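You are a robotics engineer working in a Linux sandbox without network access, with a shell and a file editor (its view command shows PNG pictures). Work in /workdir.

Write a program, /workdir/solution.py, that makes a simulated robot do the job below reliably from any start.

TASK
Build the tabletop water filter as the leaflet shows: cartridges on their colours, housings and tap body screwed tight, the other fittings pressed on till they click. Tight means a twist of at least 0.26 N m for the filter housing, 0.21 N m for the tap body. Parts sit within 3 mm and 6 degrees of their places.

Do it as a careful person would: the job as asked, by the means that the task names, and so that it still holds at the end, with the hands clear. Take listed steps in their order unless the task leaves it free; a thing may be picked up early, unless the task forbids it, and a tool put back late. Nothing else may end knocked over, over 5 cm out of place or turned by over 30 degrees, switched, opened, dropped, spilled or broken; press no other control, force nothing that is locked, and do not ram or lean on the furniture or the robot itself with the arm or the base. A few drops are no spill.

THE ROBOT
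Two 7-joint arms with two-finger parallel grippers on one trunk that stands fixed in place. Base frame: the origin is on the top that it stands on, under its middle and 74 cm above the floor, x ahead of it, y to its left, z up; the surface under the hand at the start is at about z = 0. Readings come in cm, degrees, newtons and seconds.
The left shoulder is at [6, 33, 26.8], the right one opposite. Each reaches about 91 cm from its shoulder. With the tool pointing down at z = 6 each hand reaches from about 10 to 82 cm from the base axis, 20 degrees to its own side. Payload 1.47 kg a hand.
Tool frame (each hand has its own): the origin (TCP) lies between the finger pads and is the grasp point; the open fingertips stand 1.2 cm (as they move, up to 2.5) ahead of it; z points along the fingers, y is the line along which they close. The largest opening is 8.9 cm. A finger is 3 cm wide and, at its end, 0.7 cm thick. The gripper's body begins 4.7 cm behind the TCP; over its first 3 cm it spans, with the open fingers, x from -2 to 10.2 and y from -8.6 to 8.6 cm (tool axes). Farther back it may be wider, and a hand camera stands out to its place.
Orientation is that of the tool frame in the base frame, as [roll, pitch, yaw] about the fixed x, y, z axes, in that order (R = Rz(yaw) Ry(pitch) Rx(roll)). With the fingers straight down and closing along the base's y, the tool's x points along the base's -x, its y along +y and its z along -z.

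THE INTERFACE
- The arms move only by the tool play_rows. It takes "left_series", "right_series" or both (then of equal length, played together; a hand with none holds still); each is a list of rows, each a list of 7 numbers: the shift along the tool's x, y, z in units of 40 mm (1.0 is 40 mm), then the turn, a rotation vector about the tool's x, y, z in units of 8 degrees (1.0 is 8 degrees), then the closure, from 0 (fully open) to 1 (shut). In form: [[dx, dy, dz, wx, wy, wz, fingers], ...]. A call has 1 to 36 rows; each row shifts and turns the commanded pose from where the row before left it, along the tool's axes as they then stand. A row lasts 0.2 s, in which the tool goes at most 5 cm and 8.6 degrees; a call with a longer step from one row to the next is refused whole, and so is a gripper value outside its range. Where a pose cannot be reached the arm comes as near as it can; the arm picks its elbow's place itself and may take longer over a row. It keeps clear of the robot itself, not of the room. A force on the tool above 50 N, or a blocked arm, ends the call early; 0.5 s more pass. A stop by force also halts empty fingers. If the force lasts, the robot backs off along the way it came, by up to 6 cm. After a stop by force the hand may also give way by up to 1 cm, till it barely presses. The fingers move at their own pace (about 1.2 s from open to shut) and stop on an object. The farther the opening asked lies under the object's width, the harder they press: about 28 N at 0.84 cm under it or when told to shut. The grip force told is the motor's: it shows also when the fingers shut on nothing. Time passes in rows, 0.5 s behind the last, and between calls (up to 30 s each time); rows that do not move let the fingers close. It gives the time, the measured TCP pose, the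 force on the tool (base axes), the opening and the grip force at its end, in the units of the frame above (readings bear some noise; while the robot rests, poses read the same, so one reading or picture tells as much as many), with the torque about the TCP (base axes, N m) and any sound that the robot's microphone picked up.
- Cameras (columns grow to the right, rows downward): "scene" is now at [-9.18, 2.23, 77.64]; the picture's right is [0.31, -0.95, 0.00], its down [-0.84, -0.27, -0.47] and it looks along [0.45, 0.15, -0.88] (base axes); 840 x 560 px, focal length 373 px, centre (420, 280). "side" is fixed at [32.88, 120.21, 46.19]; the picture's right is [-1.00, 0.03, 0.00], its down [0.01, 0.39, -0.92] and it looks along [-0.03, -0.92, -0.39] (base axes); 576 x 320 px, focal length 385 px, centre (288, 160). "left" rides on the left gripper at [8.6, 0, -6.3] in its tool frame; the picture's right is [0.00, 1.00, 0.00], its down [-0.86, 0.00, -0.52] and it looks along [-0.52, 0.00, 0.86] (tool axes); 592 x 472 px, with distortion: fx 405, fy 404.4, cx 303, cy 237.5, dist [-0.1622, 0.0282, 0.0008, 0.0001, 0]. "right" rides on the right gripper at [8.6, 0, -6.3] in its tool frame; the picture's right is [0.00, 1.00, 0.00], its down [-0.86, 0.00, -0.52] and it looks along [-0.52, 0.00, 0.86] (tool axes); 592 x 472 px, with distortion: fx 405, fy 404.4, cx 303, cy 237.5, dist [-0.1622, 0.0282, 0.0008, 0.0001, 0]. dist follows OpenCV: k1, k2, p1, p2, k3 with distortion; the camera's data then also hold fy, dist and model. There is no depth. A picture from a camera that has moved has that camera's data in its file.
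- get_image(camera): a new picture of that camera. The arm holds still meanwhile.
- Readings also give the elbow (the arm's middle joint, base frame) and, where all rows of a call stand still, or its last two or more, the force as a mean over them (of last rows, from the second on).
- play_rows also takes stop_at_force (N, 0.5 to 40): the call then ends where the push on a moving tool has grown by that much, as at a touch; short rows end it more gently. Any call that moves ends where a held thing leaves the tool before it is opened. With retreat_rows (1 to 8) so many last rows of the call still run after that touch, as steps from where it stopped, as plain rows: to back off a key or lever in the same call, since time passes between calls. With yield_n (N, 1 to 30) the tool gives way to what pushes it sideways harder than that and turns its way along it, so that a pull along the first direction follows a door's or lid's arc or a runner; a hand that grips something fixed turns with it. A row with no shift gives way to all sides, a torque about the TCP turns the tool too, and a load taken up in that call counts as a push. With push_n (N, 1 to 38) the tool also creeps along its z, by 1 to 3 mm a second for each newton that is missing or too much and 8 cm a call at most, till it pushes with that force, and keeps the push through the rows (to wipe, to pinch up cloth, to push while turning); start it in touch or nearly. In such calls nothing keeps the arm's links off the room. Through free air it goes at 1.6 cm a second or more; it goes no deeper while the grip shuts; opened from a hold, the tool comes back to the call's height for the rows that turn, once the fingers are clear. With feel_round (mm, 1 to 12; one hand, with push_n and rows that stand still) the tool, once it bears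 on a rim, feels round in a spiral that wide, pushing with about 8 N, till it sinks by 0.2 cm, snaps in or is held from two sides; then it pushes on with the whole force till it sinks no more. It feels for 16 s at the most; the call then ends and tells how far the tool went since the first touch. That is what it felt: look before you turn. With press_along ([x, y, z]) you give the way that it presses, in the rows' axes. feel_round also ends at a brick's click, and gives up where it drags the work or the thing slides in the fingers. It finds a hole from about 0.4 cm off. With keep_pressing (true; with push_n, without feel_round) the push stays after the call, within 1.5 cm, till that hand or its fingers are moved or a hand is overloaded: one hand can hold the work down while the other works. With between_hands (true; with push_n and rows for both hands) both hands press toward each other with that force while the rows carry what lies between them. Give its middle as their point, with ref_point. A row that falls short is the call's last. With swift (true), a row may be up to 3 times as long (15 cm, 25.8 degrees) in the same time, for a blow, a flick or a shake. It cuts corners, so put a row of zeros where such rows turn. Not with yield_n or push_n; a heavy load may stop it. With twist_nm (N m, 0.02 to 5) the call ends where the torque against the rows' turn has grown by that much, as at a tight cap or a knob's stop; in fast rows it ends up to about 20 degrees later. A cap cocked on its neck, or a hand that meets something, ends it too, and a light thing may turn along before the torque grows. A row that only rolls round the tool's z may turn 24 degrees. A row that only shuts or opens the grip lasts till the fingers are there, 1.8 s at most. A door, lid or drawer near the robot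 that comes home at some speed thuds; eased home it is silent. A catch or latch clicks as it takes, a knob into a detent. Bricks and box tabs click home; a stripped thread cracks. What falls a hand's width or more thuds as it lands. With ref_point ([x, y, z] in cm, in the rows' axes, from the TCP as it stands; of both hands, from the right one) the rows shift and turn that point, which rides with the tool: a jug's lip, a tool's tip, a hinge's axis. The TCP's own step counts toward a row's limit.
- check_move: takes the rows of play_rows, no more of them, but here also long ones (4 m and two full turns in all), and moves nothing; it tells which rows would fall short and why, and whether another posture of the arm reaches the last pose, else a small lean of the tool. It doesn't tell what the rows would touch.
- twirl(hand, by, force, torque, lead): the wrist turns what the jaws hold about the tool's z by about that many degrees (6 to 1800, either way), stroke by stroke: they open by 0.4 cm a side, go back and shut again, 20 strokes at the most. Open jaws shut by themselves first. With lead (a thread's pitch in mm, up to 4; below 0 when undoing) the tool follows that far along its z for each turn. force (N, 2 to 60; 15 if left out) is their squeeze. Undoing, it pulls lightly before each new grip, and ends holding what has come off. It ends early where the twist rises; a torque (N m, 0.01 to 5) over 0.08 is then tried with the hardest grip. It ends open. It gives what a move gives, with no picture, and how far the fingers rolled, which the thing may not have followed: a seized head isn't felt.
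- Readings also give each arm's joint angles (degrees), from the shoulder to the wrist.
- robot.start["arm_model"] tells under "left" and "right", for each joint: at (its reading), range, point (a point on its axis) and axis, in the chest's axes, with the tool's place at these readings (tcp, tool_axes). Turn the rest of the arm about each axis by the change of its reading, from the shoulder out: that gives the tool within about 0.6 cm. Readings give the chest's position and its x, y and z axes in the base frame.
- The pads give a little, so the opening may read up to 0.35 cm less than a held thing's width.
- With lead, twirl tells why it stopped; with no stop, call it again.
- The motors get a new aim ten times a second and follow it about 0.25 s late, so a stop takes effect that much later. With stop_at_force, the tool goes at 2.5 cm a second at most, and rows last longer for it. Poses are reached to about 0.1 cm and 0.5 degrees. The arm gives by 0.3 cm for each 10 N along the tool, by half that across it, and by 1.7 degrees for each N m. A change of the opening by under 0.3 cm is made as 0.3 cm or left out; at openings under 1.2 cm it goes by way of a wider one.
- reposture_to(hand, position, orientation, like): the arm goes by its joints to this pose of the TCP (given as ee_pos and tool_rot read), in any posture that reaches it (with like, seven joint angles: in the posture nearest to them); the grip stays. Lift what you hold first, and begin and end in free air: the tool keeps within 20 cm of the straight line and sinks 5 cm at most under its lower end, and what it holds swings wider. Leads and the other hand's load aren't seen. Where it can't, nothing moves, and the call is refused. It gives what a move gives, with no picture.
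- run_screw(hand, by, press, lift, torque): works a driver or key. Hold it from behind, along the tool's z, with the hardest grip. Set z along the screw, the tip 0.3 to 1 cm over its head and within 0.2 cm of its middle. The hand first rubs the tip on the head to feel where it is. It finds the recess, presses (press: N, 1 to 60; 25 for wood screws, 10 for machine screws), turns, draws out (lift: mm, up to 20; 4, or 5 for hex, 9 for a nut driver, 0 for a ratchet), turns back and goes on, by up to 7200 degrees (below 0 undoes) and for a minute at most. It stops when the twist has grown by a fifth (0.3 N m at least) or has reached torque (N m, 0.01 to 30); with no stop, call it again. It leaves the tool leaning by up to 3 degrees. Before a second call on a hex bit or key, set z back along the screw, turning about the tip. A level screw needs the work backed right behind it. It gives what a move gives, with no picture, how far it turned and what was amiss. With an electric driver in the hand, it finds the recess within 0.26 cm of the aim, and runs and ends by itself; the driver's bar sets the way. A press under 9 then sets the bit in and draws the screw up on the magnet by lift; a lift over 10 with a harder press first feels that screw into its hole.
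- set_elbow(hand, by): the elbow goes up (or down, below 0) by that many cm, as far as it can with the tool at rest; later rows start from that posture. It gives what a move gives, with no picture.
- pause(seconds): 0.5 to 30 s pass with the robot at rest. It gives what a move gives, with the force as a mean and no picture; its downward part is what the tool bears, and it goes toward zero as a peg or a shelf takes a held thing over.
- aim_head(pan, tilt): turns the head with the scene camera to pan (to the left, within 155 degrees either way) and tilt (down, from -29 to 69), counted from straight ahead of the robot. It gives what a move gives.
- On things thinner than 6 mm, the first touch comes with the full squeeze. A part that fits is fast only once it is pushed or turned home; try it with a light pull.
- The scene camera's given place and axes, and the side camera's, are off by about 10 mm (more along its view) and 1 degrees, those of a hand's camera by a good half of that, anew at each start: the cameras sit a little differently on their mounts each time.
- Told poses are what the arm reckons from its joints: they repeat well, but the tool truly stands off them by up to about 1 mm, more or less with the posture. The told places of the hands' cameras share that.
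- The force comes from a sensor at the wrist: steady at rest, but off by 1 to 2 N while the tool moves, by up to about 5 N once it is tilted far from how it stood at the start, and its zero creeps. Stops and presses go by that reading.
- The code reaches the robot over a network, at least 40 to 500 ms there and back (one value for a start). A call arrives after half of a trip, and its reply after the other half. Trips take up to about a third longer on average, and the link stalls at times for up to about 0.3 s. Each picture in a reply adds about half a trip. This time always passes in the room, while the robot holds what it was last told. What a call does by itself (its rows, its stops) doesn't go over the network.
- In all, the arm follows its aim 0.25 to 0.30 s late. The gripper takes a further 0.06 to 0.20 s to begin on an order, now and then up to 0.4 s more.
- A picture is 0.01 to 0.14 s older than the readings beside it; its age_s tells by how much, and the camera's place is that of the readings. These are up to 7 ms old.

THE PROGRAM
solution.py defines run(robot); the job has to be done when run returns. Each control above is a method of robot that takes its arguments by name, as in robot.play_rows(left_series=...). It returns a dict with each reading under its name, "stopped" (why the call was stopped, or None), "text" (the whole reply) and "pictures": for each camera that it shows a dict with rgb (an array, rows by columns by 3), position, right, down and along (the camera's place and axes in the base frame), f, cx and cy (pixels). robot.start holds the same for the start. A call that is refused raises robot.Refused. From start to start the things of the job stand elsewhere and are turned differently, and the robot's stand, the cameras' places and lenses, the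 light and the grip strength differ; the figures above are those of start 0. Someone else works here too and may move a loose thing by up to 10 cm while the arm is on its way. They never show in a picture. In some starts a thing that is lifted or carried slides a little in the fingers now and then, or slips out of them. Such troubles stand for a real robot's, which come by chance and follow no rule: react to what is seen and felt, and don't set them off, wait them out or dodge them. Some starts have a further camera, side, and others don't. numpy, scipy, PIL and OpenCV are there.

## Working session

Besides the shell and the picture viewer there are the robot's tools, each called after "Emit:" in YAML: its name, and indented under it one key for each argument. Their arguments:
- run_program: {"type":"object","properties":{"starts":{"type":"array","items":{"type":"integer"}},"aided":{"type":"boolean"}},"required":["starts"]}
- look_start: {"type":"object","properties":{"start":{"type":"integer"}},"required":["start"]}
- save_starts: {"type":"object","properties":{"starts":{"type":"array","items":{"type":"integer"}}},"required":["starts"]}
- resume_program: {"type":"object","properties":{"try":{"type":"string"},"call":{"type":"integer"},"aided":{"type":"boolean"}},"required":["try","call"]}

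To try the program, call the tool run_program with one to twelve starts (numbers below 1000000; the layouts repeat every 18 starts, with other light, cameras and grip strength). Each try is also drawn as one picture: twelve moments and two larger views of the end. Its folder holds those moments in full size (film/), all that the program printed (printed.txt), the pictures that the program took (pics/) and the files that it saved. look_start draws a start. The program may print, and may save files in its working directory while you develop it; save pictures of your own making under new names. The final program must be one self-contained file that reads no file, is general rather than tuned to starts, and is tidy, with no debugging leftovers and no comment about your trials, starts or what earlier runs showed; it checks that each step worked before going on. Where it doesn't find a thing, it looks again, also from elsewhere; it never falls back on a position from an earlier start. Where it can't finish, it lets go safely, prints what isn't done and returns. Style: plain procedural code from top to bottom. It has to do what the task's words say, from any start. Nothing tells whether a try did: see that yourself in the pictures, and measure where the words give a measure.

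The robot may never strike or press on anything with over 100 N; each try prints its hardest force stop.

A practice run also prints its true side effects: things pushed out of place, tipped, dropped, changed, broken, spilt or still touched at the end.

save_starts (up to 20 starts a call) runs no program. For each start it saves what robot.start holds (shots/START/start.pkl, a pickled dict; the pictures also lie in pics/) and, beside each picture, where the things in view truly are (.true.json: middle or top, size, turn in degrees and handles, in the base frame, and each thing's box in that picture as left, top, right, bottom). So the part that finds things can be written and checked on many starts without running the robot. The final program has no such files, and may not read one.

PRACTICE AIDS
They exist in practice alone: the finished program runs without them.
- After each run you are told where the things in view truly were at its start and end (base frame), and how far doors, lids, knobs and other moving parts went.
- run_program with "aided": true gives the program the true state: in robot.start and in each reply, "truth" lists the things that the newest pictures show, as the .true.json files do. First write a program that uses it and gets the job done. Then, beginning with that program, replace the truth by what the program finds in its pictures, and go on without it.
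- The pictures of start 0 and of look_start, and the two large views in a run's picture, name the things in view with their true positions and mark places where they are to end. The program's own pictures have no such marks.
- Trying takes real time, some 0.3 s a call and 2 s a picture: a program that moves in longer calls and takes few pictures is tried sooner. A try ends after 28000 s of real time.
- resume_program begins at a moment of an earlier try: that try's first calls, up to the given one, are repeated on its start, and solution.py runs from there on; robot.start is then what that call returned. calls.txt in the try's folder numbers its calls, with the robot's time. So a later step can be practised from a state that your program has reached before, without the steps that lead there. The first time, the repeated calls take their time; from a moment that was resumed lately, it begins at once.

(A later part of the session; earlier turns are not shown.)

```bash
cd /workdir; ls; ls src x; wc -l src/*; nproc
```

```text
__pycache__
build.py
c6.pkl
cal1.pkl
cal1.py
cl.sh
core.py
dev.py
dv.py
fake.py
kin0.py
lg.py
lib0.py
m1.pkl
m1.py
m10.py
m11.py
m2.pkl
m2.py
m3.py
m4.py
m5.py
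m6.py
m7.py
m8.py
m9.pkl
m9.py
mkw.py
mont.py
ortho.py
ov.py
pics
runs
shots
solution.py
src
src_c3
start0
t1.py
t10.py
t11.py
t12.py
t13.py
t14.py
t15.py
t2.py
t3.py
t4.py
t5.py
t6.py
t7.py
t8.py
t9.py
u.py
v
vis0.py
w
x
src:
10_head.py
20_arm.py
30_move.py
40_shapes.py
50_see.py
60_find.py
65_room.py
70_plan.py
75_survey.py
80_handle.py
90_job.py

x:
e1.py
full.py
mech1.py
survey.py
   95 src/10_head.py
  146 src/20_arm.py
  203 src/30_move.py
  140 src/40_shapes.py
  244 src/50_see.py
  175 src/60_find.py
  124 src/65_room.py
  247 src/70_plan.py
   84 src/75_survey.py
  251 src/80_handle.py
   96 src/90_job.py
 1805 total
2
```

```bash
cd /workdir; cat src/10_head.py src/20_arm.py src/30_move.py
```

```text
"""Builds the tabletop water filter as its leaflet shows.

Lengths are in cm and angles in degrees. Poses are 4 x 4 matrices in the robot's base frame.
"""
from functools import lru_cache
from itertools import islice, product

import cv2
import numpy as np
from scipy.spatial.transform import Rotation

HANDS = ("left", "right")
SIDE = {"left": 1, "right": -1}
OTHER = {"left": "right", "right": "left"}
FULL_OPEN = 8.89
UP = np.array([0.0, 0.0, 1.0])

S = {}  # all that the program knows at the moment


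class Trouble(Exception):
    """A step did not work."""


class Moved(Trouble):
    """A thing was seen to lie otherwise than was thought."""


class Lost(Trouble):
    """A thing is neither in the fingers nor where it was."""


# ---------------------------------------------------------------- poses

def turn(axis, degrees):
    """The pose that turns about an axis through the origin."""
    x, y, z = np.asarray(axis, float) / np.linalg.norm(axis)
    k = np.array([[0, -z, y], [z, 0, -x], [-y, x, 0]])
    pose = np.eye(4)
    pose[:3, :3] += np.sin(np.radians(degrees)) * k + (1 - np.cos(np.radians(degrees))) * k @ k
    return pose


def shift(x, y, z):
    pose = np.eye(4)
    pose[:3, 3] = x, y, z
    return pose


def placed(x, y, z, yaw=0.0):
    return shift(x, y, z) @ turn(UP, yaw)


def raised(pose, height):
    return shift(0, 0, height) @ pose


def inverse(pose):
    back = np.eye(4)
    back[:3, :3] = pose[:3, :3].T
    back[:3, 3] = -pose[:3, :3].T @ pose[:3, 3]
    return back


def carry(pose, points):
    return points @ pose[:3, :3].T + pose[:3, 3]


def nudged(pose, change):
    """The pose shifted by change[:3] and turned by the rotation vector change[3:], in its own axes."""
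    step = shift(*change[:3])
    step[:3, :3] = cv2.Rodrigues(np.radians(np.asarray(change[3:], float)))[0]
    return pose @ step


def turn_vector(matrix):
    return np.degrees(cv2.Rodrigues(np.ascontiguousarray(matrix[:3, :3]))[0].ravel())


def wrap(degrees):
    return (degrees + 180) % 360 - 180


def bearing(vector):
    return np.degrees(np.arctan2(vector[1], vector[0]))


def heading(degrees):
    return np.array([np.cos(np.radians(degrees)), np.sin(np.radians(degrees)), 0.0])


def pointing_down(point, yaw, tilt=0.0):
    """A tool pose with the camera's side toward yaw; tilt lifts that side."""
    return placed(*point, yaw) @ turn((0, 1, 0), -tilt) @ np.diag([1.0, -1.0, -1.0, 1.0])


# ---------------------------------------------------------------- the robot's shape

def read_pose(hand):
    pose = shift(*S["reading"][hand + "_ee_pos"])
    pose[:3, :3] = Rotation.from_euler("xyz", S["reading"][hand + "_tool_rot"], degrees=True).as_matrix()
    return pose


def tool(hand):
    """The tool's pose: by the newest picture if nothing has moved since, or else as read."""
    return S["fine"][hand] if hand in S["fine"] else read_pose(hand)


def joints(hand):
    return np.array(S["reading"][hand + "_joint angles"], float)


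def opening(hand):
    return S["reading"][hand + "_opening"]


def force(hand):
    return np.array(S["reading"][hand + "_contact_force"], float)


def fingertip(width):
    """How far the fingertips stand ahead of the TCP at this opening."""
    return np.sqrt(5.5 ** 2 - (width / 2 - 0.9) ** 2) - 3.0


def learn_arms(start):
    for hand in HANDS:
        model = start["arm_model"][hand]
        chest = np.array(start["chest position"], float)
        axes = np.array(model["axis"], float)
        axes /= np.linalg.norm(axes, axis=1)[:, None]
        rest = shift(*(model["tcp"] + chest))
        rest[:3, :3] = Rotation.from_matrix(np.array(model["tool_axes"]).T).as_matrix()
        cross = np.array([[[0, -z, y], [z, 0, -x], [-y, x, 0]] for x, y, z in axes])
        S[hand] = {"at": np.array(model["at"]), "range": np.array(model["range"]), "rest": rest,
                   "points": np.array(model["point"]) + chest, "axes": axes, "cross": cross,
                   "grip": FULL_OPEN, "load": None, "mount": MOUNT, "bias": np.eye(4),
                   "finger margin": 90, "white": np.array([1.03, 1, 0.96], np.float32)}


def forward(hand, angles):
    """The tool's pose and each joint's point and axis at these joint angles."""
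    arm = S[hand]
    change = np.radians(angles - arm["at"])[:, None, None]
    turns = np.eye(3) + np.sin(change) * arm["cross"] + (1 - np.cos(change)) * (arm["cross"] @ arm["cross"])
    steps = np.zeros((7, 4, 4))
    steps[:, :3, :3], steps[:, 3, 3] = turns, 1
    steps[:, :3, 3] = arm["points"] - np.einsum("nij,nj->ni", turns, arm["points"])
    for k in range(1, 7):
        steps[k] = steps[k - 1] @ steps[k]
    points = np.einsum("nij,nj->ni", steps[:, :3, :3], arm["points"]) + steps[:, :3, 3]
    return steps[6] @ arm["rest"], points, np.einsum("nij,nj->ni", steps[:, :3, :3], arm["axes"])


def solve(hand, angles, goal, rounds=6):
    """The joint angles nearest to the given ones that reach the goal, or None."""
    for _ in range(rounds):
        pose, points, axes = forward(hand, angles)
        miss = np.r_[(goal[:3, 3] - pose[:3, 3]) / 30, np.radians(turn_vector(goal @ inverse(pose)))]
        size = np.linalg.norm(miss)
        if size < 0.004:
            return angles
        arms = (pose[:3, 3] - points) / 30
        sweep = axes[:, [1, 2, 0]] * arms[:, [2, 0, 1]] - axes[:, [2, 0, 1]] * arms[:, [1, 2, 0]]
        jacobian = np.hstack([sweep, axes])
        step = jacobian @ np.linalg.solve(jacobian.T @ jacobian + 5e-4 * np.eye(6), miss)
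        angles = angles + np.degrees(step * min(1, 0.5 / np.abs(step).max()))
    return None


def joint_margin(hand, angles):
    low, high = S[hand]["range"].T
    return min((angles - low).min(), (high - angles).min())


def arm_balls(hand, angles):
    """Balls (x, y, z, radius) that hold the arm: 9 for column and shoulder, 7 to the elbow, 9 to the flange."""
    pose, points, axes = forward(hand, angles)
    shoulder, elbow, wrist = points[1], points[3], points[4]
    upper = (points[2] - shoulder) / np.linalg.norm(points[2] - shoulder)
    fore = axes[4] * np.sign(axes[4] @ (wrist - elbow))
    bulge = -SIDE[hand] * axes[1]
    balls = [(shoulder - UP * 24.8, 6.0), (shoulder - UP * 19, 5.0), (shoulder - UP * 14, 5.0),
             (shoulder - UP * 9, 5.3), (shoulder - UP * 3, 5.5), (shoulder, 5.8),
             (shoulder + 7 * bulge, 6.0), (shoulder + 8 * bulge + 7 * upper, 5.5),
             (shoulder + 6 * bulge + 13 * upper, 5.5)]
    balls += [(shoulder + k * upper, 5.5) for k in (12, 18, 24)]
    balls += [(elbow + k * axes[3], 5.5) for k in (-5, 0, 5)] + [(wrist - 30 * fore, 5.5)]
    balls += [(wrist - k * fore, 5.0) for k in (24, 18, 12, 6, 0)]
    balls += [((wrist + pose[:3, 3] - 24.7 * pose[:3, 2]) / 2, 5.0)]
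    balls += [(pose[:3, 3] - k * pose[:3, 2], 4.4) for k in (25, 20, 15)]
    return pose, np.array([[*centre, radius] for centre, radius in balls])


MAST = np.array([[0, 0, 2, 6.8], [0, 0, 6, 6.5], [0, 0, 10, 6.0], [5, 0, 10.5, 3.5]]
                + [[-0.15 * k, 0, 11 + k, 3.5] for k in range(5, 66, 5)], float)


@lru_cache(maxsize=200)
def gripper_points(width):
    """Points on the gripper's skin in the tool frame: those of the fingers, and those of the rest."""
    tip, half = fingertip(width), width / 2
    fingers = [(x, side * (half + out), tip - back)
               for back, thick in ((0, 0.7), (0.8, 1.45), (1.7, 1.45), (2.6, 1.45), (3.5, 1.45), (4.4, 1.45))
               for x in (-1.5, -0.75, 0, 0.75, 1.5) for out in (0, thick) for side in (-1, 1)]
    swing = np.radians(54.15) - np.arcsin((half - 0.9) / 5.5)
    heel, knee = np.array([half + 1.45, tip - 4.4]), np.array([3.5 + 5.3 * np.cos(swing), 5.3 * np.sin(swing) - 8.95])
    rest = [(x, side * y, z) for part in np.linspace(1 / 6, 1, 6) for y, z in [heel + part * (knee - heel)]
            for x in np.array([-1, 0, 1]) * (1.5 if part < 0.7 else 0.9) for side in (-1, 1)]
    rest += [(x, y, -5.0) for x in (-1.8, 0, 1.8) for y in np.linspace(-5.2, 5.2, 7)]
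    for z, wide, long in ((-7.7, 2.4, 5.4), (-9.5, 3.3, 5.2), (-12, 3.9, 4.6)):
        rest += [(wide * np.cos(a), long * np.sin(a), z) for a in np.radians(np.arange(0, 360, 22.5))]
    rest += [(x, y, z) for x, z in ((6.9, -5.9), (9.0, -4.65), (10.3, -6.7), (8.2, -8.0), (-5.5, -10.5), (-5.5, -14.5))
             for y in (-1.4, 0, 1.4)]
    rest += [(x, 0, z) for x, z in ((6.5, -9.5), (5.0, -11.0))]
    return np.array(fingers, float), np.array(rest, float)


def hand_points(width, load=None):
    return np.vstack(gripper_points(width) + (() if load is None else (load,)))


def standing_balls(hand, angles):
    """Balls round an arm that stands still, with its gripper."""
    pose, balls = arm_balls(hand, angles)
    spots = np.array([(0, 0, -9, 5), (0, 5, -5, 4), (0, -5, -5, 4), (0, 4, 0, 2.5), (0, -4, 0, 2.5), (9, 0, -7, 3)], float)
    return np.vstack([balls, np.c_[carry(pose, spots[:, :3]), spots[:, 3]]])


def self_gap(hand, angles, points, others):
    """The least distance of the arm and the given tool points from the rest of the robot, and the arm's balls."""
    pose, balls = arm_balls(hand, angles)
    skin = carry(pose, points)
    fixed = np.vstack([others, balls[:12]])
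    gap = (np.linalg.norm(skin[:, None] - fixed[:, :3], axis=2) - fixed[:, 3]).min()
    for moving, still in ((balls[9:], others), (balls[19:], balls[:9])):
        apart = np.linalg.norm(moving[:, None, :3] - still[:, :3], axis=2) - moving[:, 3:] - still[:, 3]
        gap = min(gap, apart.min())
    return gap, balls


# ---------------------------------------------------------------- moving

CELL, MAP_CORNER, MAP_SHAPE = 0.25, np.array([-60.0, -120.0]), (640, 960)
TRAVEL_HEIGHT = 12.5  # what travels stays above every loose thing
ROLL_LIMIT = 165  # of the last joint
PARK_BEARING = 115  # this far out, a parked arm's shoulder bulges away from the middle of the table


def cells(points):
    index = ((points[..., :2] - MAP_CORNER) / CELL).astype(int)
    return np.clip(index[..., 0], 0, MAP_SHAPE[0] - 1), np.clip(index[..., 1], 0, MAP_SHAPE[1] - 1)


def widened(heights, margin):
    size = 2 * int(round(margin / CELL)) + 1
    return cv2.dilate(heights, cv2.getStructuringElement(cv2.MORPH_ELLIPSE, (size, size)))


def headroom(heights, points):
    """How far the points stay above the height map at the least (over the last axis of a stack)."""
    return (points[..., 2] - heights[cells(points)]).min(axis=-1)


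def polar(hand, pose):
    """A pose as bearing and distance from the shoulder, height, lean (two numbers) and yaw, both from the bearing."""
    offset = pose[:3, 3] - S[hand]["points"][1]
    local = turn(UP, -bearing(offset)) @ pose
    lean = np.cross(-UP, local[:3, 2])
    angle = np.degrees(np.arctan2(np.linalg.norm(lean), -local[2, 2]))
    lean *= angle / max(np.linalg.norm(lean), 1e-9)
    yaw = bearing((nudged(np.eye(4), np.r_[0, 0, 0, -lean]) @ local)[:3, 0])
    return np.array([bearing(offset), np.hypot(*offset[:2]), pose[2, 3], lean[0], lean[1], yaw])


def from_polar(hand, values):
    around, distance, height, lean_x, lean_y, yaw = values
    x, y, _ = S[hand]["points"][1] + distance * heading(around)
    return nudged(placed(x, y, height, around), (0, 0, 0, lean_x, lean_y, 0)) @ pointing_down((0, 0, 0), yaw)


def line(start, goal, step=4.8):
    """Poses on the straight way to the goal, a row apart."""
    way, rotation = goal[:3, 3] - start[:3, 3], turn_vector(inverse(start) @ goal)
    count = int(np.ceil(max(np.linalg.norm(way) / step, np.linalg.norm(rotation) / 8.4, 1)))
    return [shift(*(way * k / count)) @ nudged(start, np.r_[0, 0, 0, rotation * k / count])
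            for k in range(1, count + 1)]


def arc(hand, first, last, bow):
    """Poses on a way round the shoulder between two polar places, a row apart; bow widens its middle."""
    def at(part):
        return from_polar(hand, first + part * (last - first) + [0, bow * np.sin(np.pi * part), 0, 0, 0, 0])
    parts = np.linspace(0, 1, 13)
    poses = [at(part) for part in parts]
    rows = [max(np.linalg.norm(b[:3, 3] - a[:3, 3]) / 4.6, np.linalg.norm(turn_vector(inverse(a) @ b)) / 8.1) + 1e-6
            for a, b in zip(poses, poses[1:])]
    total = np.r_[0, np.cumsum(rows)]
    return [at(part) for part in np.interp(np.linspace(0, total[-1], int(total[-1]) + 2), total, parts)]


def follow(hand, angles, poses, points, others, heights):
    """The joint angles after going through the poses, or None where the arm cannot or would touch something."""
    for pose in poses:
        angles = solve(hand, angles, pose)
        if angles is None or joint_margin(hand, angles) < 6:
            return None
        apart, balls = self_gap(hand, angles, points, others)
        if apart < 1 or headroom(heights, balls[12:, :3] - balls[12:, 3:] * UP) < 0.5:
            return None
    return angles


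def rest_of_robot(hand):
    return np.vstack([MAST, standing_balls(OTHER[hand], joints(OTHER[hand]))])


def roll_sense(hand):
    """1 where the last joint turns the tool about its z, -1 where against it."""
    return np.sign(S[hand]["axes"][6] @ S[hand]["rest"][:3, 2])


def lean(pose):
    return np.degrees(np.arccos(np.clip(-pose[2, 2], -1, 1)))


def exits(pose, points, room):
    """The ways out of a pose, as corners: none but straight up, or a little up and back along a leaning tool."""
    up = raised(pose, max(1.5 - headroom(room["roomy"], carry(pose, points)), 0))
    back = line(up, up @ shift(0, 0, -11), 1)
    free = lean(pose) > 10 and all(headroom(room["roomy"], carry(spot, points)) > 0.5 for spot in back)
    return [[pose], [pose, up, back[-1]]][:1 + free]


def overhead(hand, first, last, bow, extra, points, room):
    """Poses on an arc between two polar places, raised to clear all that is under them."""
    level = arc(hand, first, last, bow)
    swept = np.array([carry(pose, points) for pose in level])
    short = np.linalg.norm(level[0][:2, 3] - level[-1][:2, 3]) < 6
    floor = np.maximum(room["wide"][cells(swept)] + 2.2, 0 if short else TRAVEL_HEIGHT)
    tops = np.array([pose[2, 3] for pose in level]) + np.maximum((floor - swept[..., 2]).max(axis=1), 0) + extra
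    tops = np.minimum(np.maximum.accumulate(tops), np.maximum.accumulate(tops[::-1])[::-1])
    for k in range(1, len(tops)):
        tops[k] = max(tops[k], tops[k - 1] - 1.2)
        tops[-k - 1] = max(tops[-k - 1], tops[-k] - 1.2)
    return [raised(pose, top - pose[2, 3]) for pose, top in zip(level, tops)]


def route(hand, start, angles, goal, points, room, others):
    """A free way up, round and down to the goal: its poses and the joint angles at its end, or None."""
    if angles is None:
        return None
    for (bow, extra), out, into in product(((0, 0), (12, 0), (-10, 0), (0, 8), (20, 6)),
                                           exits(start, points, room), exits(goal, points, room)):
        first, last = polar(hand, out[-1]), polar(hand, into[-1])
        for twist in sorted(wrap(last[5] - first[5]) + np.array([0, 360, -360]), key=abs):
            if abs(angles[6] - roll_sense(hand) * twist) > 215:
                continue
            last[5], poses = first[5] + twist, [start]
            for pose in out + overhead(hand, first, last, bow, extra, points, room) + into[::-1]:
                if np.abs(pose - poses[-1]).max() > 1e-3:
                    poses += line(poses[-1], pose, 4.95)
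            end = follow(hand, angles, poses[1:], points[::3], others, room["widest"])
            if end is not None:
                return poses[1:] or [goal], end
    return None


def command(name, **arguments):
    """Calls one of the robot's controls and keeps its readings."""
    S["reading"], S["fine"] = getattr(S["robot"], name)(**arguments), {}
    S["heard"] += str(S["reading"].get("heard") or "")
    if "left the tool" in (S["reading"].get("stopped") or ""):
        raise Lost("it has slipped out of the fingers")
    return S["reading"]


def rows_through(start, poses, width):
    rows = []
    for pose in poses:
        step = inverse(start) @ pose
        closure = np.clip(1 - width / FULL_OPEN, 0, 1)
        rows.append([float(value) for value in (*step[:3, 3] / 4, *turn_vector(step) / 8, closure)])
        start = pose
    return rows


def play(hand, poses, **options):
    """Takes the tool through the poses; returns why it stopped early, or None."""
    for first in range(0, len(poses), 34):
        part = poses[first:first + 34]
        part = line(tool(hand), part[0], 4.98) + part[1:]
        reply = command("play_rows", **{hand + "_series": rows_through(tool(hand), part, S[hand]["grip"])}, **options)
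        if reply["stopped"]:
            return reply["stopped"]
    return None


def park_pose(hand):
    return from_polar(hand, [SIDE[hand] * PARK_BEARING, 36, 36, 0, 0, 0])


def park_posture(hand):
    """The joint angles at the park with the elbow straight up."""
    angles = joints(hand) * (0, 1, 0, 1, 0, 1, 0)
    offset = forward(hand, angles)[0][:3, 3] - S[hand]["points"][1]
    angles[0] = np.sign(S[hand]["axes"][0][2]) * wrap(SIDE[hand] * PARK_BEARING - bearing(offset))
    angles[6] = roll_sense(hand) * turn_vector(inverse(forward(hand, angles)[0]) @ park_pose(hand))[2]
    return solve(hand, angles, park_pose(hand), 30)


def free_way(hand, goal):
    points = hand_points(max(S[hand]["grip"], opening(hand)), S[hand]["load"])
    return route(hand, tool(hand), joints(hand), goal, points, S["room"], rest_of_robot(hand))


def go(hand, poses):
    stopped = play(hand, poses + poses[-1:])
    if stopped or np.linalg.norm(tool(hand)[:3, 3] - poses[-1][:3, 3]) > 0.6:
        raise Trouble("the %s hand did not get there: %s" % (hand, stopped))


def park(hand):
    """Takes the arm out of the way, and sets its posture right if that has wandered."""
    goal = park_pose(hand)
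    if np.linalg.norm(tool(hand)[:3, 3] - goal[:3, 3]) > 2:
        way = free_way(hand, goal)
        go(hand, way[0] if way else line(tool(hand), raised(tool(hand), max(goal[2, 3] - tool(hand)[2, 3], 0))))
    if np.abs(joints(hand) - S[hand]["parked"]).max() > 30:
        rotation = Rotation.from_matrix(goal[:3, :3]).as_euler("xyz", degrees=True)
        command("reposture_to", hand=hand, position=goal[:3, 3].tolist(), orientation=rotation.tolist(),
                like=S[hand]["parked"].tolist())


def travel(hand, goal):
    """Takes the tool to the goal through free air, by way of the park if need be."""
    way = free_way(hand, goal)
    if way is None:
        park(hand)
        way = free_way(hand, goal)
    if way is None:
        raise Trouble("no free way for the %s hand" % hand)
    go(hand, way[0])
```

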